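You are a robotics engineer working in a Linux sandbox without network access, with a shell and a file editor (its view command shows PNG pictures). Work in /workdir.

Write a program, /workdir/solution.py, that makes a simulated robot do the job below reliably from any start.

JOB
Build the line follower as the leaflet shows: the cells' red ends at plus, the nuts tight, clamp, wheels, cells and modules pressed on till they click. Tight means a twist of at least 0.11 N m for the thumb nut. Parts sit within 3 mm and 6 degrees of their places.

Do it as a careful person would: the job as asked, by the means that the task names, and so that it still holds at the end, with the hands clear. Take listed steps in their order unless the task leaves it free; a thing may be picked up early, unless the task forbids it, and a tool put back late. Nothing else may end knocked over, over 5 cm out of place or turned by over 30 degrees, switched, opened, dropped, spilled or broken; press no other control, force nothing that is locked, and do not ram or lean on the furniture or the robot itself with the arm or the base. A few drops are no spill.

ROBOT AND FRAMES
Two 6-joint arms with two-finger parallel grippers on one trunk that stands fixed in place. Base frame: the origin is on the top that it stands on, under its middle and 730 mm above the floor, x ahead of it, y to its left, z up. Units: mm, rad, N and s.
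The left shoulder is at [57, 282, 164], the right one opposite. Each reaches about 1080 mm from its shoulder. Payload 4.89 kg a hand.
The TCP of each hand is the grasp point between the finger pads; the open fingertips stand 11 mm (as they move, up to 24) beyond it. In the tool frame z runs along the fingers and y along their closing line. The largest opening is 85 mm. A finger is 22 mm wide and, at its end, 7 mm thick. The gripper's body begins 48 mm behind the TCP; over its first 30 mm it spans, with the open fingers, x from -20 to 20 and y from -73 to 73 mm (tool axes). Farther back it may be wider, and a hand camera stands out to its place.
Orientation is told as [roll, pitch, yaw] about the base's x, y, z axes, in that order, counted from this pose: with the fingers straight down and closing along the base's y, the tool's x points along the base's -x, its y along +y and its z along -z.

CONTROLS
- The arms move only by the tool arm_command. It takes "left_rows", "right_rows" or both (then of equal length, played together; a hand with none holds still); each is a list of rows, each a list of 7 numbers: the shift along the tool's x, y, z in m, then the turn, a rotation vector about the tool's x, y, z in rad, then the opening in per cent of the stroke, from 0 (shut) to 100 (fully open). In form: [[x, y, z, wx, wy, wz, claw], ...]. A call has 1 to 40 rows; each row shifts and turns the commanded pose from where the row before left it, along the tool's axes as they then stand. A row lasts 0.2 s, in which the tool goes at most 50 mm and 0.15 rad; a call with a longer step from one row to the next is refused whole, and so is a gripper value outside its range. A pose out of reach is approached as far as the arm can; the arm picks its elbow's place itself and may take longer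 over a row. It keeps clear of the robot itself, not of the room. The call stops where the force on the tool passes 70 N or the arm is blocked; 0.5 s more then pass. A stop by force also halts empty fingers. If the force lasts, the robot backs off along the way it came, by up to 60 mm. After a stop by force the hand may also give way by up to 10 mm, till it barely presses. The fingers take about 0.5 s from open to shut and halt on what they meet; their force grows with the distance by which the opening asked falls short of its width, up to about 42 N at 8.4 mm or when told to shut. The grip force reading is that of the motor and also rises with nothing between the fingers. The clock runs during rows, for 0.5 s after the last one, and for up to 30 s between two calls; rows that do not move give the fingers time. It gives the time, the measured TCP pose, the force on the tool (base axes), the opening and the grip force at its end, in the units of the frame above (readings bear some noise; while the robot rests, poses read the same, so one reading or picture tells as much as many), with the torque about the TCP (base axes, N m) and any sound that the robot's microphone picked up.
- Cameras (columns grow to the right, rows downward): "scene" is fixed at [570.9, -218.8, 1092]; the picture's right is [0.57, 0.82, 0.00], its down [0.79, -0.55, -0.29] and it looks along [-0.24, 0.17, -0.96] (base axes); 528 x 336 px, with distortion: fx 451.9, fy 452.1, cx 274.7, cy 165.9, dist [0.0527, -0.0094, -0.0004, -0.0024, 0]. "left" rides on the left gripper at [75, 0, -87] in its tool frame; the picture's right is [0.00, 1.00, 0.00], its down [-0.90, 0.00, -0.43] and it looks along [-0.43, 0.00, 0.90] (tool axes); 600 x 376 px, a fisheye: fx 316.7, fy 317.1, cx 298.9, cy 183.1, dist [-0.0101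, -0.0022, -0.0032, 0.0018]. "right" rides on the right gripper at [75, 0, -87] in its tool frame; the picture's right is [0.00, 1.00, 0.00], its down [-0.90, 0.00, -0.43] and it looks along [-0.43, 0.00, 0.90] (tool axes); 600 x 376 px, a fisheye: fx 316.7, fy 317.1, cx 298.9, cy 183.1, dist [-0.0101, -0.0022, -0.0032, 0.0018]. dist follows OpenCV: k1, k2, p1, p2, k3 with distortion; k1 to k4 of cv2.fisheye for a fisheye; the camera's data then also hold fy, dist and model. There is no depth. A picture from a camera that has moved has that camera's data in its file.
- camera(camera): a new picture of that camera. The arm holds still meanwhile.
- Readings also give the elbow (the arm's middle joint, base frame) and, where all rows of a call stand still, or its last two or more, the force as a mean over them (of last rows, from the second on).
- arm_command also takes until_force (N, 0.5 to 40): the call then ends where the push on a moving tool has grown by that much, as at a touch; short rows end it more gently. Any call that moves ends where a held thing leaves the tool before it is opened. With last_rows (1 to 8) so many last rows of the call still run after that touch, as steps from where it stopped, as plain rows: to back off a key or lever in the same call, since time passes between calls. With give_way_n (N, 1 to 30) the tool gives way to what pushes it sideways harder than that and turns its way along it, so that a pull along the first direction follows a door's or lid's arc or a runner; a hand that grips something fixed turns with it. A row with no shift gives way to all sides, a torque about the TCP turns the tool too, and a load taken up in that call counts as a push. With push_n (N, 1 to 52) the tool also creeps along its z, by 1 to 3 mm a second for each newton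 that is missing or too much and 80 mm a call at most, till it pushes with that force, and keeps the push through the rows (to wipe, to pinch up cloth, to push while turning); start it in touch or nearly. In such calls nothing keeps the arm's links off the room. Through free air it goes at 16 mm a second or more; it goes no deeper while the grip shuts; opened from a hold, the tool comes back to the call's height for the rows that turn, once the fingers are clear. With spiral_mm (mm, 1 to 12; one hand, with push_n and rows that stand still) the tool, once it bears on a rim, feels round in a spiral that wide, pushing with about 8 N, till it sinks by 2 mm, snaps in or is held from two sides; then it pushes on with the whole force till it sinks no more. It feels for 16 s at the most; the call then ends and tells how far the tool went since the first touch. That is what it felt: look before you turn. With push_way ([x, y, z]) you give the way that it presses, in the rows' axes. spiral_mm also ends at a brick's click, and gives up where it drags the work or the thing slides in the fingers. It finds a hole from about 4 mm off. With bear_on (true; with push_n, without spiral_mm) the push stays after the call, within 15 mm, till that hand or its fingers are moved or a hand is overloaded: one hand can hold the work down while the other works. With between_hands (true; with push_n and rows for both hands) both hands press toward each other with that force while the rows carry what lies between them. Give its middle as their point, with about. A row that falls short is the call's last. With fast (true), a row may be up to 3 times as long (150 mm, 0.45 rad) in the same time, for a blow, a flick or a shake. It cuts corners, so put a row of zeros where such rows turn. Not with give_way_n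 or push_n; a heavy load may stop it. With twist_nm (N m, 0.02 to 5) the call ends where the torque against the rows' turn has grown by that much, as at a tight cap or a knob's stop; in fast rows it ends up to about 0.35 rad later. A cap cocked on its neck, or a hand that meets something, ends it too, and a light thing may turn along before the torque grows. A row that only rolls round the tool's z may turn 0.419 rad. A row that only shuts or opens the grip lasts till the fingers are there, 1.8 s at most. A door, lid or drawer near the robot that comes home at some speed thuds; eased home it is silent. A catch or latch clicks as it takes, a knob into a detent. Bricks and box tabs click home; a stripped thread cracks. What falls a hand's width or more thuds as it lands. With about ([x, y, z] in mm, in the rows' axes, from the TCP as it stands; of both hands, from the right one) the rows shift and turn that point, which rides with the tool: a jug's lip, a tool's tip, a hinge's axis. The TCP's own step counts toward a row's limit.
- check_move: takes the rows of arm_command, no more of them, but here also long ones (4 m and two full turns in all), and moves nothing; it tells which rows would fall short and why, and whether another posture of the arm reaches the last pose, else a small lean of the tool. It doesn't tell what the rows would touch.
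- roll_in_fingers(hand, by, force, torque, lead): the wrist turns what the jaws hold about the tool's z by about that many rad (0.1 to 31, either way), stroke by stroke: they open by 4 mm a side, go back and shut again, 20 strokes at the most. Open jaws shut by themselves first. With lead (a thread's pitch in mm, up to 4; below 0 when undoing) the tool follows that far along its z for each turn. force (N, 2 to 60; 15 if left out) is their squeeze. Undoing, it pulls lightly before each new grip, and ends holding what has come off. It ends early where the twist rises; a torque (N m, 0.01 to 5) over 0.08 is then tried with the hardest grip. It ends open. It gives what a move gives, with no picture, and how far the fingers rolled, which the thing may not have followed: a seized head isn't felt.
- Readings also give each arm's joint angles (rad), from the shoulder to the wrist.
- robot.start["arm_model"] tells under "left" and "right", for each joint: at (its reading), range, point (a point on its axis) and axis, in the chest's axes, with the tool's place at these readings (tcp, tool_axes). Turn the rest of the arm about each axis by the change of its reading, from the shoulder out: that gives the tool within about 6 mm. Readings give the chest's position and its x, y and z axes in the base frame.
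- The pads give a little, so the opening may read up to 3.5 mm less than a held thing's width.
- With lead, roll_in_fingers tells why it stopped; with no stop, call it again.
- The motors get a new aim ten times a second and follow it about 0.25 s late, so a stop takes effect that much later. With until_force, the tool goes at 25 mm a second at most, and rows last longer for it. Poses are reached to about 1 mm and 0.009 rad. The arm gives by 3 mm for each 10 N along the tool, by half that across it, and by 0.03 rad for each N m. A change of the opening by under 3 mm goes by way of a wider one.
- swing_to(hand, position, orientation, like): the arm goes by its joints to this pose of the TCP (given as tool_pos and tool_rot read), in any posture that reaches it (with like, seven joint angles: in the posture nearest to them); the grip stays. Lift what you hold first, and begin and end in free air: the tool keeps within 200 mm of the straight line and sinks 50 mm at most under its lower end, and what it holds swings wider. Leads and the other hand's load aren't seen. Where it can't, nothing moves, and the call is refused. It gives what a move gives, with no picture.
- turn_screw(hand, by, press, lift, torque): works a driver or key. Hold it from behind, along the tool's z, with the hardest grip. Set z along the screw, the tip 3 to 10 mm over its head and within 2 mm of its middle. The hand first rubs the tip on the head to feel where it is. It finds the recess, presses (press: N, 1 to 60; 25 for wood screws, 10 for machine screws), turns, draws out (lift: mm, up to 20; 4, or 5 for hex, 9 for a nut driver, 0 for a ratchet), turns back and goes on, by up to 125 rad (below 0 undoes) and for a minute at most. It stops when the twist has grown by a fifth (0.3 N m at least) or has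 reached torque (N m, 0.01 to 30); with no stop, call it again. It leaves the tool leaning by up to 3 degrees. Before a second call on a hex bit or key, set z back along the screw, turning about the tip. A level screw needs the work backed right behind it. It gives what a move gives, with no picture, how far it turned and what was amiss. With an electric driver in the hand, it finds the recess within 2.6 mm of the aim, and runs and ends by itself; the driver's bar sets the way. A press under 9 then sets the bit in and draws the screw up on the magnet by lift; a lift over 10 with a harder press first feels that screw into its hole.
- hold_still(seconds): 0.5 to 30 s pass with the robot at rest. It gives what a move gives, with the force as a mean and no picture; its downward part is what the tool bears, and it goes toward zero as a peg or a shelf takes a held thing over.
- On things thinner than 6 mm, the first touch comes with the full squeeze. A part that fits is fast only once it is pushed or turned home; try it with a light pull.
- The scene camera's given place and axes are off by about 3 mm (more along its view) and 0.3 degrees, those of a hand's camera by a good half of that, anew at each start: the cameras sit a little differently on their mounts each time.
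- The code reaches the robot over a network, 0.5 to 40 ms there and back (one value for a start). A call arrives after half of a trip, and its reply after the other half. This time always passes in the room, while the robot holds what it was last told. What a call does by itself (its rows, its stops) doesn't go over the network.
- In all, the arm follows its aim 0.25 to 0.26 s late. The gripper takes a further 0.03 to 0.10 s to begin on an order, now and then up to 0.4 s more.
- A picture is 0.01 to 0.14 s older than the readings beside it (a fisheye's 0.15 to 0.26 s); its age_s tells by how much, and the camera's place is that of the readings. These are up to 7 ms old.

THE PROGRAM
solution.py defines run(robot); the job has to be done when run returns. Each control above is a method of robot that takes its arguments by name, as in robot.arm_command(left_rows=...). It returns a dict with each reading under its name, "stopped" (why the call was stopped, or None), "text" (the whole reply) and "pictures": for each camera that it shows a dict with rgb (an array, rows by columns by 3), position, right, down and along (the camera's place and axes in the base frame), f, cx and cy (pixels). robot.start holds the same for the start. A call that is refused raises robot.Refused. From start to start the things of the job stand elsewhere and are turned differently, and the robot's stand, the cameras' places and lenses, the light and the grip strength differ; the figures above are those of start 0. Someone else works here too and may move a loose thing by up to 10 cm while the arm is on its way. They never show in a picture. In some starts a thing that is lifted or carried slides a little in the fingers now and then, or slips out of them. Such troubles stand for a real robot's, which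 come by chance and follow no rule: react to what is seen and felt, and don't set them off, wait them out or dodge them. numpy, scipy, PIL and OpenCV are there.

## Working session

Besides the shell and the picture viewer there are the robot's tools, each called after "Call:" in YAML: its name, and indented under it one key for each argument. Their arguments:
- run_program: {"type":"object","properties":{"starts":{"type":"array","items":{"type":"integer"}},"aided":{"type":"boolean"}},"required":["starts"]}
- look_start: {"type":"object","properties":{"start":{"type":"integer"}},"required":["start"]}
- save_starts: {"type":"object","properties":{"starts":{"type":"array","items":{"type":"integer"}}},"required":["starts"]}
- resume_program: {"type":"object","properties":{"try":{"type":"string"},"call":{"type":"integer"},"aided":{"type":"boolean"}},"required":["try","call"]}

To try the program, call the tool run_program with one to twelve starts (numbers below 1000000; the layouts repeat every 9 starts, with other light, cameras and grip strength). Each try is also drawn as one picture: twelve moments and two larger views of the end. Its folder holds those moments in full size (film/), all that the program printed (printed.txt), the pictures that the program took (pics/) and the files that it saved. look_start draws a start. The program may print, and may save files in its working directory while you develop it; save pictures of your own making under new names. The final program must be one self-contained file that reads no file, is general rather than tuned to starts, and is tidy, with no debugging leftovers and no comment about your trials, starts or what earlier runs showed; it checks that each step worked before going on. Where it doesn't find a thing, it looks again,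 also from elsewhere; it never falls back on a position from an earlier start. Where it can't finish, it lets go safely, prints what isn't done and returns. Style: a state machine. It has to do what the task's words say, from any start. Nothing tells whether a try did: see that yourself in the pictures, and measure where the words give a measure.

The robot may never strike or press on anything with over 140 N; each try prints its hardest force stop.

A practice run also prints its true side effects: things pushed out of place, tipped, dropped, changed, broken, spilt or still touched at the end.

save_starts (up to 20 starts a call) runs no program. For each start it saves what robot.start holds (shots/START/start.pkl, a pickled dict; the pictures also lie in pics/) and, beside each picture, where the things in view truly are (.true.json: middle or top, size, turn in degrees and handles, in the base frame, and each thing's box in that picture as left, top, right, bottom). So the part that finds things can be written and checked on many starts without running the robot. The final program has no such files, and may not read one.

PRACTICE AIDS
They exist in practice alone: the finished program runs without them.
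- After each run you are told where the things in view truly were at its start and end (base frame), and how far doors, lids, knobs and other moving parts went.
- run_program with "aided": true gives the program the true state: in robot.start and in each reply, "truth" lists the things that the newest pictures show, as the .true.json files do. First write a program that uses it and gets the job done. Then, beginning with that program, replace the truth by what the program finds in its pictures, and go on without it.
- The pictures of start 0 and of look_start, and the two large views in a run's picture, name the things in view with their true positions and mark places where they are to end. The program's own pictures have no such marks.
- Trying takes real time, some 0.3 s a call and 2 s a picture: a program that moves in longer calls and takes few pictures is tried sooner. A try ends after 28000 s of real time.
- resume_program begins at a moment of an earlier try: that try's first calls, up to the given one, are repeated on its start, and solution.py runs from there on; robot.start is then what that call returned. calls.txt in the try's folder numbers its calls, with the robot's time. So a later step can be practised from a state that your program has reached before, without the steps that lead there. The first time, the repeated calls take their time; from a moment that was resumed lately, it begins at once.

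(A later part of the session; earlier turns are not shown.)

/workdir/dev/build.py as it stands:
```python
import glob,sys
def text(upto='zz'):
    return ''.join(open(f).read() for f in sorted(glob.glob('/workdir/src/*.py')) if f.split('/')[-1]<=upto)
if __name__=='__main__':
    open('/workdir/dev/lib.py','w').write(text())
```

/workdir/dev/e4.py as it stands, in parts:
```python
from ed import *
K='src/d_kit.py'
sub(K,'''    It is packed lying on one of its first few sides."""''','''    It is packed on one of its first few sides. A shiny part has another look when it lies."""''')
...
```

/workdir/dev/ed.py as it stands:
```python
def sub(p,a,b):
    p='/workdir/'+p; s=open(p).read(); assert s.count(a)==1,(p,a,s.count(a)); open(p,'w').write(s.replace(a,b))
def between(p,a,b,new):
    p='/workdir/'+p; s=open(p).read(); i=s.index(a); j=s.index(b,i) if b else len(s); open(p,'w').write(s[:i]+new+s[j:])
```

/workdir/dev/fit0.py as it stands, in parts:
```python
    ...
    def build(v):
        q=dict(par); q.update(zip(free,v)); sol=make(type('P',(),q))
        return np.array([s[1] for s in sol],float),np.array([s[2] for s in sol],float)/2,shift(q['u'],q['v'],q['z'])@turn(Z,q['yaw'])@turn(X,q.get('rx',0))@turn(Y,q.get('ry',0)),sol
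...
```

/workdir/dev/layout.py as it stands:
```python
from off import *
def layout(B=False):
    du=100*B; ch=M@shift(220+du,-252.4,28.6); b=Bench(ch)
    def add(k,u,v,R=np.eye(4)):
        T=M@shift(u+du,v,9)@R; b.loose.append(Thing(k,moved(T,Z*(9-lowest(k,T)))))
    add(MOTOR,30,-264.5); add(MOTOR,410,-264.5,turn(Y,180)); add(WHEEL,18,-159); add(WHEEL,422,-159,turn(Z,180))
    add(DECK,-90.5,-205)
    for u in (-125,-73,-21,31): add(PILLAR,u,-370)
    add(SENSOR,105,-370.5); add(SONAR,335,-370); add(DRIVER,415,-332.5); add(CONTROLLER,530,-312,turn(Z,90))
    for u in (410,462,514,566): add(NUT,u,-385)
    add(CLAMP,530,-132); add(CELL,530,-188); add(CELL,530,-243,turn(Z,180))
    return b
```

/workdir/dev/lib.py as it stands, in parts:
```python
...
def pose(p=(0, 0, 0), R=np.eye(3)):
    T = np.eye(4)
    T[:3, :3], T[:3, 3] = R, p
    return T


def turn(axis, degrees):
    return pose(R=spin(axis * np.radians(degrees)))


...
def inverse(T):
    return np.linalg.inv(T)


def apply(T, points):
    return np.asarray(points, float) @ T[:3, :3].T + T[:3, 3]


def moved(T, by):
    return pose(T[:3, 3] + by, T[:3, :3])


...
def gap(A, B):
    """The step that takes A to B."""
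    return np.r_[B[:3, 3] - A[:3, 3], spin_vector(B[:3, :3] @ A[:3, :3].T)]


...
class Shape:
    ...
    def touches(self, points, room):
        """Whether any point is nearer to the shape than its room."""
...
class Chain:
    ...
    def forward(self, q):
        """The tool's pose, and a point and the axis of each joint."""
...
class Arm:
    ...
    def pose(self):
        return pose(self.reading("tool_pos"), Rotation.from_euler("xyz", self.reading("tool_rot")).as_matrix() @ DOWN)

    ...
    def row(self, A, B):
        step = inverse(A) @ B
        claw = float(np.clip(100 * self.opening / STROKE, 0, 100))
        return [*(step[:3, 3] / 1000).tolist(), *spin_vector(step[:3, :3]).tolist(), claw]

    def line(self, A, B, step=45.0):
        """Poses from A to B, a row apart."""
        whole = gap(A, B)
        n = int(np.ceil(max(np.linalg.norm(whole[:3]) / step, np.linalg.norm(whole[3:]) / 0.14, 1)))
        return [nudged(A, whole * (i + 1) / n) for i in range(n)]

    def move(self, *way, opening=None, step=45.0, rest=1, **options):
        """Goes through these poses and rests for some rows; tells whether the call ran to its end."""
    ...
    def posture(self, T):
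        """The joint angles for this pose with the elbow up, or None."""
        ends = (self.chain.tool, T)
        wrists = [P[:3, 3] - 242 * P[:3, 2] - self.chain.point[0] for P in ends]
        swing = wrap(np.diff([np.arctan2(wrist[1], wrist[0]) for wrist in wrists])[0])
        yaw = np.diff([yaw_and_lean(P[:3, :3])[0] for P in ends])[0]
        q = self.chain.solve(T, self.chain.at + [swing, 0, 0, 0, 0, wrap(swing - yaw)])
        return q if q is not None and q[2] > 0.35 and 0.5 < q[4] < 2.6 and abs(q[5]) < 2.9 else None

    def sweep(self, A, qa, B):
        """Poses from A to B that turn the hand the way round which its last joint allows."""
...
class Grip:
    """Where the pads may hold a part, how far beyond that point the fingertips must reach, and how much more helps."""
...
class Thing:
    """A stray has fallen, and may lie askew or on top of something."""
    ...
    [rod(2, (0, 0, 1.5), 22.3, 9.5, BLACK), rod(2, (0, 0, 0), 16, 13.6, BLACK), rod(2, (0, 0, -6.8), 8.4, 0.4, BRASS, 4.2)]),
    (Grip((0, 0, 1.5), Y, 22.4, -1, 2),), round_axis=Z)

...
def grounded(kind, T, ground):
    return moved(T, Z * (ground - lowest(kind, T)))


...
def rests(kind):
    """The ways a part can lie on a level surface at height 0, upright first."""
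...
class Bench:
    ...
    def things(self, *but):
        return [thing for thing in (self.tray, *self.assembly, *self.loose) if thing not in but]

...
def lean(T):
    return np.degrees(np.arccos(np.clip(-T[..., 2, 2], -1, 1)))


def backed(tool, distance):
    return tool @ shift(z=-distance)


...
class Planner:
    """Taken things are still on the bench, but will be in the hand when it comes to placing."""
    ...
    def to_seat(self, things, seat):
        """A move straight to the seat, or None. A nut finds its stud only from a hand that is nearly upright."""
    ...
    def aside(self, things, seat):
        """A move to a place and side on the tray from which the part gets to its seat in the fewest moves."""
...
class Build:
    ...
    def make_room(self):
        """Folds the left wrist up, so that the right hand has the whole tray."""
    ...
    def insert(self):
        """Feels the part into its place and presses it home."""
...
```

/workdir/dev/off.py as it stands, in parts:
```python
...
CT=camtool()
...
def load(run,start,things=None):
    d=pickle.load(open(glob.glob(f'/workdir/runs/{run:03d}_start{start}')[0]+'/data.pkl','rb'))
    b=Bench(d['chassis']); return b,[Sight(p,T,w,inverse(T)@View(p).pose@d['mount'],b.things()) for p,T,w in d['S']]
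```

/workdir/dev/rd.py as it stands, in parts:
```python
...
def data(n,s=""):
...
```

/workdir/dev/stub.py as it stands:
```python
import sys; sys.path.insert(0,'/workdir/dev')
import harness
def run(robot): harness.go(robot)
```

```bash
cd /workdir; awk '$2>1205 && $2<1223' runs/031_start56/calls.txt; cat runs/031_start56/printed.txt | cut -c1-200; cd dev; python - <<'E'
import pickle,numpy as np,sys
from lib import *
D=pickle.load(open('/workdir/runs/031_start56/data.pkl','rb'))
s=pickle.load(open('/workdir/shots/2/start.pkl','rb'))
class R: start=s
arm=Arm(R,'right')
np.set_printoptions(precision=2,suppress=True,linewidth=200)
T=D['S'][109]['tool']
for d in (-10,0,20,50,60):
  for up in (0,10,20,40,60):
    P=moved(backed(T,d),Z*up)
    q=arm.posture(P); 
    print(d,up,q, None if q is None else arm.chain.forward(q)[1][3:5].ravel())
E
```

```text
628 1205.2 s arm_command
629 1206.3 s arm_command
630 1207.4 s arm_command
631 1209.0 s arm_command
632 1210.1 s arm_command
633 1211.5 s arm_command
634 1212.8 s arm_command
635 1213.8 s arm_command
636 1215.5 s arm_command
637 1215.5 s check_move
638 1216.3 s arm_command
639 1216.3 s check_move
640 1217.1 s arm_command
641 1217.1 s check_move
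642 1217.9 s arm_command
643 1217.9 s check_move
644 1220.7 s arm_command
645 1220.7 s camera
646 1220.8 s check_move
grasp: the pillar slipped out
carry: the pillar slipped out
carry: the thumb nut slipped out
carry: the thumb nut slipped out
search: the arm did not get there
recover: the arm did not get there
recover: the arm did not get there
The line follower is built.
-10 0 [ 0.59  0.49  2.65  3.91  1.48 -0.08] [ 223.66 -300.93  147.45  152.62 -195.65  147.42]
-10 10 [ 0.59  0.44  2.65  3.86  1.48 -0.08] [ 223.66 -300.93  157.43  152.62 -195.65  157.41]
-10 20 [ 0.59  0.39  2.65  3.81  1.48 -0.08] [ 223.66 -300.93  167.42  152.62 -195.65  167.39]
-10 40 [ 0.59  0.29  2.64  3.71  1.48 -0.08] [ 223.66 -300.93  187.41  152.62 -195.65  187.39]
-10 60 [ 0.59  0.2   2.64  3.61  1.48 -0.08] [ 223.59 -300.98  207.17  152.55 -195.7   207.15]
0 0 [ 0.59  0.45  2.67  3.89  1.48 -0.09] [ 217.87 -305.61  154.56  147.18 -200.1   154.54]
0 10 [ 0.59  0.4   2.67  3.84  1.48 -0.09] [ 217.87 -305.61  164.55  147.18 -200.1   164.52]
0 20 [ 0.59  0.35  2.67  3.79  1.48 -0.09] [ 217.87 -305.61  174.54  147.19 -200.1   174.52]
0 40 [ 0.59  0.25  2.66  3.68  1.48 -0.09] [ 217.88 -305.61  194.54  147.19 -200.1   194.51]
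0 60 [ 0.59  0.15  2.65  3.58  1.48 -0.09] [ 217.82 -305.65  214.36  147.14 -200.13  214.33]
20 0 [ 0.58  0.37  2.7   3.85  1.47 -0.09] [ 206.22 -314.98  168.8   136.29 -208.96  168.78]
20 10 [ 0.58  0.32  2.7   3.79  1.47 -0.09] [ 206.22 -314.98  178.79  136.3  -208.96  178.77]
20 20 [ 0.58  0.26  2.7   3.74  1.47 -0.09] [ 206.22 -314.98  188.79  136.3  -208.96  188.77]
20 40 [ 0.58  0.15  2.69  3.62  1.47 -0.09] [ 206.22 -314.98  208.79  136.3  -208.96  208.76]
20 60 [ 0.58  0.06  2.68  3.51  1.47 -0.09] [ 206.2  -314.99  228.71  136.28 -208.97  228.68]
50 0 [ 0.57  0.23  2.76  3.76  1.47 -0.1 ] [ 188.47 -329.05  190.19  119.89 -222.15  190.16]
50 10 [ 0.57  0.17  2.75  3.7   1.47 -0.1 ] [ 188.48 -329.05  200.18  119.89 -222.15  200.16]
50 20 [ 0.57  0.11  2.75  3.63  1.47 -0.1 ] [ 188.48 -329.04  210.18  119.89 -222.15  210.16]
50 40 [ 0.57 -0.    2.73  3.5   1.47 -0.1 ] [ 188.45 -329.06  230.09  119.87 -222.17  230.06]
50 60 [ 0.57 -0.1   2.71  3.38  1.47 -0.1 ] [ 188.48 -329.04  250.17  119.89 -222.15  250.14]
60 0 [ 0.57  0.18  2.77  3.72  1.46 -0.1 ] [ 182.48 -333.73  197.32  114.4  -226.52  197.29]
60 10 [ 0.57  0.11  2.77  3.65  1.46 -0.1 ] [ 182.48 -333.73  207.32  114.4  -226.52  207.29]
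60 20 [ 0.57  0.05  2.76  3.59  1.46 -0.1 ] [ 182.38 -333.82  217.06  114.31 -226.59  217.03]
60 40 [ 0.57 -0.06  2.74  3.45  1.46 -0.1 ] [ 182.47 -333.74  237.26  114.39 -226.52  237.23]
60 60 [ 0.57 -0.16  2.71  3.33  1.46 -0.1 ] [ 182.48 -333.73  257.31  114.4  -226.51  257.29]
```

```bash
cd /workdir/dev; python final.py stub; cat > /workdir/solution.py <<'E'
import sys,pickle; sys.path.insert(0,'/workdir/dev')
from lib import *
np.set_printoptions(precision=2,suppress=True,linewidth=200)
def run(robot):
    D=pickle.load(open('/workdir/runs/031_start56/data.pkl','rb'))
    b=Build(robot); b.make_room(); arm=b.arm
    T=backed(D['S'][109]['tool'],48); G=D['S'][110]['tool']
    high=moved(T,100*Z)
    arm.move(*arm.sweep(arm.aim,arm.joints,high),T,rest=3)
    print(arm.joints,gap(arm.pose,T))
    way=[arm.aim]
    for c in arm.sweep(arm.aim,arm.joints,G): way+=arm.line(way[-1],c,25)
    rows=[arm.row(A,B) for A,B in zip(way,way[1:])]
    print(robot.check_move(right_rows=rows)['text'])
    print([arm.posture(P) for P in way])
    print(arm.move(*way,rest=3)); print(arm.reply['text'])
E
```

```text
(no output)
```

Call:
run_program:
  starts: [56]

```text
start 56: the program ran to its end; ended at 9 s after 4 calls; force stops 0; side effects: none; picture: runs/032_start56/film.png
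truly, at the start (base frame, mm): drive motor middle [274.0, -100.0, 20.0], turned 135.0 degrees; drive motor middle [553.0, 179.0, 20.0], turned 135.0 degrees; top deck middle [152.0, -138.0, 17.0], turned 45.0 degrees; deck pillar middle [244.0, -279.0, 27.0], turned 45.0 degrees; deck pillar middle [281.0, -243.0, 27.0], turned 45.0 degrees; deck pillar middle [317.0, -206.0, 27.0], turned 45.0 degrees; deck pillar middle [354.0, -169.0, 27.0], turned 45.0 degrees; motor clamp middle [539.0, 352.0, 14.0], turned 45.0 degrees; drive wheel middle [196.0, -30.0, 37.0], turned 135.0 degrees; drive wheel middle [482.0, 257.0, 37.0], turned 135.0 degrees; robot cell middle [578.0, 313.0, 18.0], turned 45.0 degrees; robot cell middle [617.0, 274.0, 18.0], turned -135.0 degrees; line sensor middle [407.0, -117.0, 15.0], turned 45.0 degrees; thumb nut middle [633.0, 88.0, 16.0], turned 45.0 degrees; thumb nut middle [670.0, 125.0, 16.0], turned 45.0 degrees; thumb nut middle [706.0, 162.0, 16.0], turned 45.0 degrees
truly, at the end (base frame, mm): drive motor middle [274.0, -100.0, 20.0], turned 135.0 degrees; drive motor middle [553.0, 179.0, 20.0], turned 135.0 degrees; top deck middle [152.0, -138.0, 17.0], turned 45.0 degrees; deck pillar middle [244.0, -279.0, 27.0], turned 45.0 degrees; deck pillar middle [281.0, -243.0, 27.0], turned 45.0 degrees; deck pillar middle [317.0, -206.0, 27.0], turned 45.0 degrees; deck pillar middle [354.0, -169.0, 27.0], turned 45.0 degrees; motor clamp middle [539.0, 352.0, 14.0], turned 45.0 degrees; drive wheel middle [196.0, -30.0, 37.0], turned 135.0 degrees; drive wheel middle [482.0, 257.0, 37.0], turned 135.0 degrees; robot cell middle [578.0, 313.0, 18.0], turned 45.0 degrees; robot cell middle [617.0, 274.0, 18.0], turned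 -135.0 degrees; line sensor middle [407.0, -117.0, 15.0], turned 45.0 degrees; thumb nut middle [633.0, 88.0, 16.0], turned 45.0 degrees; thumb nut middle [670.0, 125.0, 16.0], turned 45.0 degrees; thumb nut middle [706.0, 162.0, 16.0], turned 45.0 degrees
[ 0.57  0.24  2.76  3.77  1.46 -0.1 ] [ 0.02  0.34  0.82 -0.   -0.    0.  ]
every row is in reach
[array([ 0.57,  0.25,  2.75,  3.77,  1.47, -0.1 ]), array([ 0.59,  0.05,  2.68,  3.38,  1.49, -0.1 ]), array([ 0.6 , -0.05,  2.59,  3.05,  1.51, -0.09]), array([ 0.61, -0.1 ,  2.49,  2.77,  1.53, -0.09]), array([ 0.62, -0.11,  2.38,  2.53,  1.55, -0.08]), array([ 0.63, -0.08,  2.26,  2.31,  1.56, -0.08]), array([ 0.64, -0.04,  2.15,  2.11,  1.57, -0.07])]
True
t: 9.2
left_tool_pos: [340.6, 451.2, 480.1]
left_tool_rot: [1.142, -1.189, -0.068]
left_force: [-0.5, 0.3, 0.4]
left_mean force: [0.01, -0.09, -0.13]
left_torque: [-0.02, -0.03, -0.01]
left_gripper_width: 84.9
left_grip_force: 0.0
left_joint angles: [0.25, -0.569, 0.0, 2.36, 2.74, 2.873, 0.255]
left_elbow: [-165.1, 471.8, 521.4]
right_tool_pos: [316.5, -62.9, 145.1]
right_tool_rot: [0.0, 0.007, 0.714]
right_force: [-1.0, -0.2, -0.5]
right_mean force: [0.24, -0.12, 0.23]
right_torque: [0.04, -0.02, 0.04]
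right_gripper_width: 85.3
right_grip_force: 0.0
right_joint angles: [0.639, -0.037, 0.0, 2.147, 2.101, 1.573, -0.075]
right_elbow: [41.0, -420.9, 588.3]
right joints allow a turn about the tool's z of: [3.142, -2.967]
chest position: [-0.2, -0.2, 163.8]
chest axes: [[1.0, 0.0, 0.0], [0.0, 1.0, 0.0], [0.0, 0.0, 1.0]]
```

```bash
cd /workdir/dev; cat > /workdir/solution.py <<'E'
import sys,pickle; sys.path.insert(0,'/workdir/dev')
from lib import *
np.set_printoptions(precision=2,suppress=True,linewidth=200)
def run(robot):
    D=pickle.load(open('/workdir/runs/031_start56/data.pkl','rb'))
    b=Build(robot); b.make_room(); arm=b.arm
    T=moved(backed(D['S'][109]['tool'],60),-18*Z); G=D['S'][110]['tool']
    high=moved(T,100*Z)
    print(arm.move(*arm.sweep(arm.aim,arm.joints,high),T,rest=3))
    print(arm.joints,gap(arm.pose,T), arm.reply['stopped'])
    way=[arm.aim]
    for c in arm.sweep(arm.aim,arm.joints,G): way+=arm.line(way[-1],c,25)
    rows=[arm.row(A,B) for A,B in zip(way,way[1:])]
    print(robot.check_move(right_rows=rows)['text'])
    print(arm.move(*way,rest=3)); print(arm.reply['text'][:150],arm.reply['text'][-300:])
    print(arm.move(moved(arm.aim,40*Z),rest=3),arm.joints)
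    print(arm.move(*arm.sweep(arm.aim,arm.joints,G),rest=3),arm.joints)
E
```

```text
(no output)
```

Call:
run_program:
  starts: [56]
  aided: true

```text
start 56: the program ran to its end; ended at 12 s after 6 calls; force stops 0; side effects: none; picture: runs/033_start56/film.png
truly, at the start (base frame, mm): drive motor middle [274.0, -100.0, 20.0], turned 135.0 degrees; drive motor middle [553.0, 179.0, 20.0], turned 135.0 degrees; top deck middle [152.0, -138.0, 17.0], turned 45.0 degrees; deck pillar middle [244.0, -279.0, 27.0], turned 45.0 degrees; deck pillar middle [281.0, -243.0, 27.0], turned 45.0 degrees; deck pillar middle [317.0, -206.0, 27.0], turned 45.0 degrees; deck pillar middle [354.0, -169.0, 27.0], turned 45.0 degrees; motor clamp middle [539.0, 352.0, 14.0], turned 45.0 degrees; drive wheel middle [196.0, -30.0, 37.0], turned 135.0 degrees; drive wheel middle [482.0, 257.0, 37.0], turned 135.0 degrees; robot cell middle [578.0, 313.0, 18.0], turned 45.0 degrees; robot cell middle [617.0, 274.0, 18.0], turned -135.0 degrees; line sensor middle [407.0, -117.0, 15.0], turned 45.0 degrees; thumb nut middle [633.0, 88.0, 16.0], turned 45.0 degrees; thumb nut middle [670.0, 125.0, 16.0], turned 45.0 degrees; thumb nut middle [706.0, 162.0, 16.0], turned 45.0 degrees
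truly, at the end (base frame, mm): drive motor middle [274.0, -100.0, 20.0], turned 135.0 degrees; drive motor middle [553.0, 179.0, 20.0], turned 135.0 degrees; top deck middle [152.0, -138.0, 17.0], turned 45.0 degrees; deck pillar middle [244.0, -279.0, 27.0], turned 45.0 degrees; deck pillar middle [281.0, -243.0, 27.0], turned 45.0 degrees; deck pillar middle [317.0, -206.0, 27.0], turned 45.0 degrees; deck pillar middle [354.0, -169.0, 27.0], turned 45.0 degrees; motor clamp middle [539.0, 352.0, 14.0], turned 45.0 degrees; drive wheel middle [196.0, -30.0, 37.0], turned 135.0 degrees; drive wheel middle [482.0, 257.0, 37.0], turned 135.0 degrees; robot cell middle [578.0, 313.0, 18.0], turned 45.0 degrees; robot cell middle [617.0, 274.0, 18.0], turned -135.0 degrees; line sensor middle [407.0, -117.0, 15.0], turned 45.0 degrees; thumb nut middle [633.0, 88.0, 16.0], turned 45.0 degrees; thumb nut middle [670.0, 125.0, 16.0], turned 45.0 degrees; thumb nut middle [706.0, 162.0, 16.0], turned 45.0 degrees
True
[ 0.56  0.3   2.78  3.85  1.46 -0.1 ] [0.47 0.08 0.55 0.   0.   0.  ] None
every row is in reach
True
t: 9.1
left_tool_pos: [340.6, 451.3, 480.0]
left_tool_rot: [1.144, -1.187, -0.073]
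left_force: [-0.5, 0.3, 0.4]
left_mean force: [0.02, -0.1, -0.13]
l dth: 85.3
right_grip_force: 0.0
right_joint angles: [0.635, -0.042, 0.0, 2.15, 2.105, 1.571, -0.075]
right_elbow: [40.0, -421.9, 588.3]
right joints allow a turn about the tool's z of: [3.142, -2.967]
chest position: [-0.2, -0.2, 163.8]
chest axes: [[1.0, 0.0, 0.0], [0.0, 1.0, 0.0], [0.0, 0.0, 1.0]]
True [ 0.64 -0.09  2.08  1.98  1.57 -0.07]
True [ 0.64 -0.04  2.15  2.11  1.58 -0.07]
```

```bash
cd /workdir/dev; cp solution_v1.py ../solution.py; cat t45.py; python - <<'E'
import pickle,numpy as np,glob
from lib import *
s=pickle.load(open('/workdir/shots/2/start.pkl','rb'))
class R: start=s
arm=Arm(R,'right')
out=[]
for f in sorted(glob.glob('/workdir/runs/02[2345]_start*/data.pkl'))[:40]+sorted(glob.glob('/workdir/runs/03[01]_start*/data.pkl')):
    D=pickle.load(open(f,'rb'))
    for k,S in enumerate(D['S']):
        q=arm.posture(S['tool'])
        out.append((9 if q is None else q[2],f[14:25],k,S['state'],S['seat']))
out.sort(reverse=True)
print(len(out))
for o in out[:60]: print('%.2f'%o[0],*o[1:])
E
```

```text
from layout import *
import types,sys
st=pickle.load(open('/workdir/shots/0/start.pkl','rb'))
arm=Arm(types.SimpleNamespace(start=st),'right')
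for B in (0,1):
  b=layout(B); b.nests=[Thing(t.kind,t.pose) for t in b.loose]
  for seat in SEATS:
    c=[x for x in b.loose if x.kind is seat.kind]; P=Planner(arm,b,CT,0); p=P.to_seat(c,seat)
    g=apply(inverse(p.hold),p.grip.point)
    print('%s w%.0f o%.0f l%.0f/%.0f d%.1f'%(seat.name[-7:],p.grip.width,p.opening,lean(p.origin@p.hold),lean(p.goal@p.hold),fingertip(p.grip.width)-g[2]),end=' | ',flush=True)
    b.loose.remove(p.thing); b.fitted[seat]=Thing(seat.kind,b.chassis.pose@seat.pose)
  print()
5605
2.77 025_start31 134 carry motor driver
2.77 030_start36 39 inspect clamp
2.76 025_start28 45 inspect clamp
2.73 030_start43 138 inspect controller
2.69 025_start32 91 carry thumb nut 3
2.69 025_start23 113 carry thumb nut 3
2.69 030_start34 80 shut top deck
2.68 031_start49 100 carry thumb nut 3
2.67 030_start34 74 shut pillar 4
2.67 025_start26 94 shut pillar 4
2.67 031_start56 109 carry thumb nut 4
2.67 031_start59 137 carry thumb nut 4
2.67 025_start28 15 shut first motor
2.67 030_start43 75 shut pillar 4
2.66 025_start24 108 shut pillar 4
2.66 025_start33 15 shut first motor
2.66 024_start21 60 shut pillar 4
2.66 025_start22 15 shut first motor
2.66 030_start40 83 shut pillar 4
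2.66 031_start51 15 shut first motor
2.66 030_start40 103 shut pillar 4
2.66 025_start31 81 shut pillar 4
2.66 024_start17 15 shut first motor
2.66 024_start18 61 shut pillar 4
2.66 025_start27 15 shut first motor
2.66 025_start30 15 shut first motor
2.66 030_start35 15 shut first motor
2.66 031_start52 15 shut first motor
2.66 025_start31 15 shut first motor
2.66 031_start51 67 shut pillar 4
2.66 024_start10 15 shut first motor
2.66 024_start19 15 shut first motor
2.66 031_start57 15 shut first motor
2.66 030_start43 15 shut first motor
2.66 031_start52 81 shut pillar 4
2.66 025_start24 15 shut first motor
2.66 031_start57 82 shut pillar 4
2.66 024_start16 15 shut first motor
2.66 024_start13 15 shut first motor
2.66 031_start49 15 shut first motor
2.66 030_start40 15 shut first motor
2.66 024_start12 15 shut first motor
2.66 024_start15 15 shut first motor
2.66 024_start12 71 shut pillar 4
2.66 025_start30 75 shut pillar 4
2.66 024_start21 15 shut first motor
2.66 024_start18 15 shut first motor
2.66 031_start48 15 shut first motor
2.66 031_start59 78 shut pillar 3
2.66 030_start42 15 shut first motor
2.66 030_start36 15 shut first motor
2.66 030_start34 15 shut first motor
2.66 030_start37 68 shut pillar 4
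2.66 024_start16 66 shut pillar 4
2.66 030_start39 15 shut first motor
2.66 025_start22 68 shut pillar 4
2.66 025_start33 89 shut pillar 4
2.66 030_start47 90 shut pillar 3
2.66 030_start44 15 shut first motor
2.66 031_start48 81 shut pillar 4
```

```bash
cd /workdir/dev; export OMP_NUM_THREADS=1; python t45.py > /tmp/t45_a.txt; python - <<'E'
from ed import *
sub('src/c_arm.py','q is not None and q[2] > 0.35 and','q is not None and 0.35 < q[2] < 2.75 and')
E
python build.py 2>/dev/null; python -c "
import build; open('/workdir/dev/lib.py','w').write(build.text())"; python t45.py > /tmp/t45_b.txt; diff /tmp/t45_a.txt /tmp/t45_b.txt && echo same; cat /tmp/t45_b.txt; cat t53.py; cat layout.py
```

```text
same
t motor w19 o37 l0/0 d3.0 | d motor w19 o37 l0/0 d3.0 | clamp w18 o36 l0/0 d2.0 | t wheel w56 o74 l0/0 d4.5 | d wheel w56 o74 l0/0 d4.5 |  sensor w24 o42 l0/0 d3.0 | cell 1 w18 o36 l0/0 d3.5 | cell 2 w18 o36 l0/22 d2.5 | illar 1 w14 o32 l0/0 d3.5 | illar 2 w14 o32 l10/10 d3.5 | illar 3 w14 o32 l20/20 d5.0 | illar 4 w14 o32 l30/30 d5.0 | op deck w36 o54 l20/20 d0.5 | b nut 1 w22 o40 l0/0 d1.0 | b nut 2 w22 o40 l0/0 d1.0 | b nut 3 w22 o40 l0/0 d1.0 | b nut 4 w22 o40 l0/0 d1.0 | sonar w14 o32 l0/0 d5.0 |  driver w20 o38 l0/0 d2.0 | troller w40 o58 l0/0 d3.0 | 
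t motor w19 o37 l0/0 d3.0 | d motor w19 o37 l0/0 d3.0 | clamp w18 o36 l10/10 d0.5 | t wheel w56 o74 l0/0 d4.5 | d wheel w56 o74 l0/0 d4.5 |  sensor w24 o42 l0/0 d3.0 | cell 1 w18 o36 l10/10 d3.5 | cell 2 w18 o36 l0/22 d2.5 | illar 1 w14 o32 l0/0 d3.5 | illar 2 w14 o32 l0/0 d3.5 | illar 3 w14 o32 l0/0 d5.0 | illar 4 w14 o32 l10/10 d5.0 | op deck w36 o54 l0/0 d2.0 | b nut 1 w22 o40 l0/0 d1.0 | b nut 2 w22 o40 l0/0 d1.0 | b nut 3 w22 o40 l0/0 d1.0 | b nut 4 w22 o40 l10/10 d1.0 | sonar w14 o32 l0/0 d5.0 |  driver w20 o38 l0/0 d2.0 | troller w40 o58 l0/0 d3.0 | 
# chains of plans for fallen nuts
from layout import *
import types,sys,time
st=pickle.load(open('/workdir/shots/0/start.pkl','rb'))
def job(k):
    arm=Arm(types.SimpleNamespace(start=st),'right'); rng=np.random.default_rng(k)
    b=layout(k%2); b.nests=[Thing(t.kind,t.pose) for t in b.loose]; n=13+k%4
    for seat in SEATS[:n]:
        b.loose.remove([x for x in b.loose if x.kind is seat.kind][0]); b.fitted[seat]=Thing(seat.kind,b.chassis.pose@seat.pose)
    seat=SEATS[n]; b.loose.remove([x for x in b.loose if x.kind is NUT][0])
    rest=rests(NUT)[1+k//4%2]; x=rng.choice([-1,1])*rng.uniform(95,170)
    th=Thing(NUT,grounded(NUT,pose(apply(b.tray.pose,[x,rng.uniform(-20,100),0]))@turn(Z,rng.uniform(0,360))@pose(R=rest[:3,:3]),b.ground),True); b.loose.append(th); out='%d'%k
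    for _ in range(4):
        P=Planner(arm,b,CT,1,[th]); t=time.time(); p=P.to_seat([th],seat) or P.aside([th],seat)
        if not p: return out+' NO WAY'
        out+=' | %s z%.0f->%.0f l%.0f/%.0f %.0fs'%('seat' if p.seat else 'aside',th.pose[2,2],p.goal[2,2],lean(p.origin@p.hold),lean(p.goal@p.hold),time.time()-t)
        if p.seat: break
        th.pose=p.goal
    return out
import multiprocessing as mp
for r in mp.Pool(2).imap(job,range(12)): print(r,flush=True)
from off import *
def layout(B=False):
    du=100*B; ch=M@shift(220+du,-252.4,28.6); b=Bench(ch)
    def add(k,u,v,R=np.eye(4)):
        T=M@shift(u+du,v,9)@R; b.loose.append(Thing(k,moved(T,Z*(9-lowest(k,T)))))
    add(MOTOR,30,-264.5); add(MOTOR,410,-264.5,turn(Y,180)); add(WHEEL,18,-159); add(WHEEL,422,-159,turn(Z,180))
    add(DECK,-90.5,-205)
    for u in (-125,-73,-21,31): add(PILLAR,u,-370)
    add(SENSOR,105,-370.5); add(SONAR,335,-370); add(DRIVER,415,-332.5); add(CONTROLLER,530,-312,turn(Z,90))
    for u in (410,462,514,566): add(NUT,u,-385)
    add(CLAMP,530,-132); add(CELL,530,-188); add(CELL,530,-243,turn(Z,180))
    return b
```

```bash
cd /workdir/dev; export OMP_NUM_THREADS=1; grep -n "found thumb\|no way" ../runs/031_start52/log.txt | tail -12 | cut -c1-160; cat > t56.py <<'E'
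# nuts lying on their side near the chassis
from layout import *
import types,sys,time
st=pickle.load(open('/workdir/shots/0/start.pkl','rb'))
def job(k):
    arm=Arm(types.SimpleNamespace(start=st),'right'); rng=np.random.default_rng(k)
    b=layout(k%2); b.nests=[Thing(t.kind,t.pose) for t in b.loose]; n=13+k%4
    for seat in SEATS[:n]:
        b.loose.remove([x for x in b.loose if x.kind is seat.kind][0]); b.fitted[seat]=Thing(seat.kind,b.chassis.pose@seat.pose)
    seat=SEATS[n]; b.loose.remove([x for x in b.loose if x.kind is NUT][0])
    rest=rests(NUT)[[2,2,1,0][k//4%4]]
    while True:
        x=rng.choice([-1,1])*rng.uniform(50,80); y=rng.uniform(-110,110); h=rng.uniform(0,360)
        if k==0: x,y,h=68,20,0
        th=Thing(NUT,grounded(NUT,pose(apply(b.tray.pose,[x,y,0]))@turn(Z,45+h)@pose(R=rest[:3,:3]),b.ground),True)
        skin=apply(th.pose,NUT.shape.skin)
        if k==0 or not any(o.kind.shape.touches(apply(inverse(o.pose),skin),np.full(len(skin),-0.3)) for o in b.things()): break
    b.loose.append(th); out='%d (%.0f %.0f %.0f) z%.0f'%(k,x,y,h%180,th.pose[2,2])
    for _ in range(5):
        P=Planner(arm,b,CT,1,[th]); t=time.time(); p=P.to_seat([th],seat) or P.aside([th],seat)
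        if not p: return out+' NO WAY %.0fs'%(time.time()-t)
        out+=' | %s w%.0f ->%.0f l%.0f/%.0f %.0fs'%('seat' if p.seat else 'aside',p.grip.width,p.goal[2,2],lean(p.origin@p.hold),lean(p.goal@p.hold),time.time()-t)
        if p.seat: break
        th.pose=p.goal
    return out
import multiprocessing as mp
for r in mp.Pool(3).imap(job,range(32)): print(r,flush=True)
E
nproc; time python t56.py
```

```text
281:  found thumb nut(287.6 -232.9 21.1 | 90 0 174)
283:!! choose: there is no way to take the thumb nut 1
306:  found thumb nut(287.9 -232.9 20.9 | 90 0 173)
308:!! choose: there is no way to take the thumb nut 1
330:  found thumb nut(287.9 -233.0 20.7 | 90 -0 174)
332:!! choose: there is no way to take the thumb nut 1
356:  found thumb nut(287.9 -233.2 21.1 | 90 -0 174)
358:!! choose: there is no way to take the thumb nut 1
382:  found thumb nut(287.9 -233.1 20.9 | 90 0 175)
384:!! choose: there is no way to take the thumb nut 1
407:  found thumb nut(287.9 -233.0 20.8 | 90 -0 174)
409:!! choose: there is no way to take the thumb nut 1
1
0 (68 20 0) z0 NO WAY 40s
1 (-79 -78 162) z0 | aside w22 ->1 l50/40 15s | seat w22 ->1 l0/0 0s
2 (69 103 66) z0 NO WAY 44s
3 (-72 -85 141) z0 NO WAY 32s
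4 (65 105 29) z0 NO WAY 40s
5 (74 3 103) z0 | aside w22 ->0 l23/0 28s | aside w22 ->1 l50/40 16s | seat w22 ->1 l0/0 0s
6 (80 29 63) z0 | aside w22 ->0 l10/10 25s | aside w22 ->1 l50/40 14s | seat w22 ->1 l0/0 0s
7 (77 61 81) z0 | aside w22 ->0 l20/20 30s | aside w22 ->1 l50/40 16s | seat w22 ->1 l0/0 0s
8 (80 -40 104) z-1 | aside w22 ->0 l55/35 25s | aside w22 ->1 l35/55 14s | seat w22 ->1 l0/0 0s
9 (-59 23 100) z-1 NO WAY 29s
10 (65 -80 68) z-1 | aside w22 ->0 l55/35 39s | aside w22 ->0 l0/0 28s | aside w22 ->1 l50/40 14s | seat w22 ->1 l0/0 0s
11 (-65 22 10) z-1 NO WAY 38s
12 (78 -68 65) z1 | seat w22 ->1 l0/0 0s
13 (76 68 94) z1 | seat w22 ->1 l30/30 2s
14 (69 11 94) z1 | seat w22 ->1 l30/30 2s
15 (74 -34 16) z1 | seat w22 ->1 l0/0 0s
16 (63 -89 125) z0 | aside w22 ->1 l50/40 13s | seat w22 ->1 l0/0 0s
17 (72 -107 91) z0 | aside w22 ->0 l0/0 35s | aside w22 ->1 l50/40 17s | seat w22 ->1 l0/0 0s
18 (72 -48 30) z0 | aside w22 ->1 l50/40 13s | seat w22 ->1 l0/0 0s
19 (78 -50 22) z0 | aside w22 ->1 l50/40 14s | seat w22 ->1 l0/0 0s
20 (64 -83 8) z0 | aside w22 ->0 l25/10 30s | aside w22 ->1 l35/55 14s | seat w22 ->1 l0/0 0s
21 (69 106 152) z0 | aside w22 ->0 l0/0 37s | aside w22 ->1 l50/40 17s | seat w22 ->1 l0/0 0s
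22 (56 -91 55) z0 | aside w22 ->0 l41/35 37s | aside w22 ->1 l50/40 13s | seat w22 ->1 l0/0 0s
23 (-69 -82 41) z0 NO WAY 39s
24 (-67 15 135) z-1 NO WAY 48s
25 (50 -62 132) z-1 NO WAY 51s
26 (57 -95 77) z-1 | aside w22 ->-1 l10/10 41s | aside w22 ->0 l55/35 17s | aside w22 ->1 l35/55 7s | seat w22 ->1 l0/0 0s
27 (-59 -83 116) z-1 NO WAY 25s
28 (77 58 12) z1 | aside w22 ->1 l55/55 15s | seat w22 ->1 l0/0 0s
29 (65 4 95) z1 | seat w22 ->1 l30/30 2s
30 (-63 -90 33) z1 | seat w22 ->1 l10/10 0s
31 (70 -101 18) z1 | seat w22 ->1 l0/0 0s
real	5m40.589s
user	10m51.434s
sys	0m5.579s
```

```bash
cd /workdir/dev; export OMP_NUM_THREADS=1; python - <<'E'
from ed import *
sub('src/d_kit.py','(Grip((0, 0, 1.5), Y, 22.4, -1, 2),), round_axis=Z)','(Grip((0, 0, 1.5), Y, 22.4, -1, 2), Grip((0, 0, 0), Z, 13.6, 0, 3, 20)), round_axis=Z)')
import build; open('/workdir/dev/lib.py','w').write(build.text())
E
sed -i 's/imap(job,range(32))/imap(job,[int(a) for a in sys.argv[1:]] or range(32))/' t56.py; time python t56.py 0 2 3 4 9 11 23 24 25 27 1 16
```

```text
0 (68 20 0) z0 NO WAY 57s
2 (69 103 66) z0 | aside w14 ->0 l5/5 25s | aside w22 ->1 l50/40 11s | seat w22 ->1 l0/0 0s
3 (-72 -85 141) z0 | aside w22 ->0 l0/0 29s | aside w22 ->1 l35/55 14s | seat w22 ->1 l0/0 0s
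4 (65 105 29) z0 | aside w14 ->0 l15/8 23s | aside w22 ->1 l50/40 11s | seat w22 ->1 l0/0 0s
9 (-59 23 100) z-1 NO WAY 66s
11 (-65 22 10) z-1 NO WAY 64s
23 (-69 -82 41) z0 | aside w22 ->0 l23/0 27s | aside w22 ->1 l35/55 12s | seat w22 ->1 l0/0 0s
24 (-67 15 135) z-1 NO WAY 62s
25 (50 -62 132) z-1 NO WAY 65s
27 (-59 -83 116) z-1 | aside w22 ->-1 l10/10 64s | aside w22 ->0 l55/35 25s | aside w22 ->0 l0/0 15s | aside w22 ->1 l35/55 7s | seat w22 ->1 l0/0 0s
1 (-79 -78 162) z0 | aside w22 ->1 l50/40 11s | seat w22 ->1 l0/0 0s
16 (63 -89 125) z0 | aside w22 ->1 l50/40 9s | seat w22 ->1 l0/0 0s
real	3m53.584s
user	6m52.304s
sys	0m2.509s
```

```bash
cd /workdir/dev; python final.py stub; cat cfg.py
```

```text
DROP=0.12; OVER=0.4; FIRST=[0]; MOST_SETBACKS=6; BY_KIND={'thumb nut':0.7}
```

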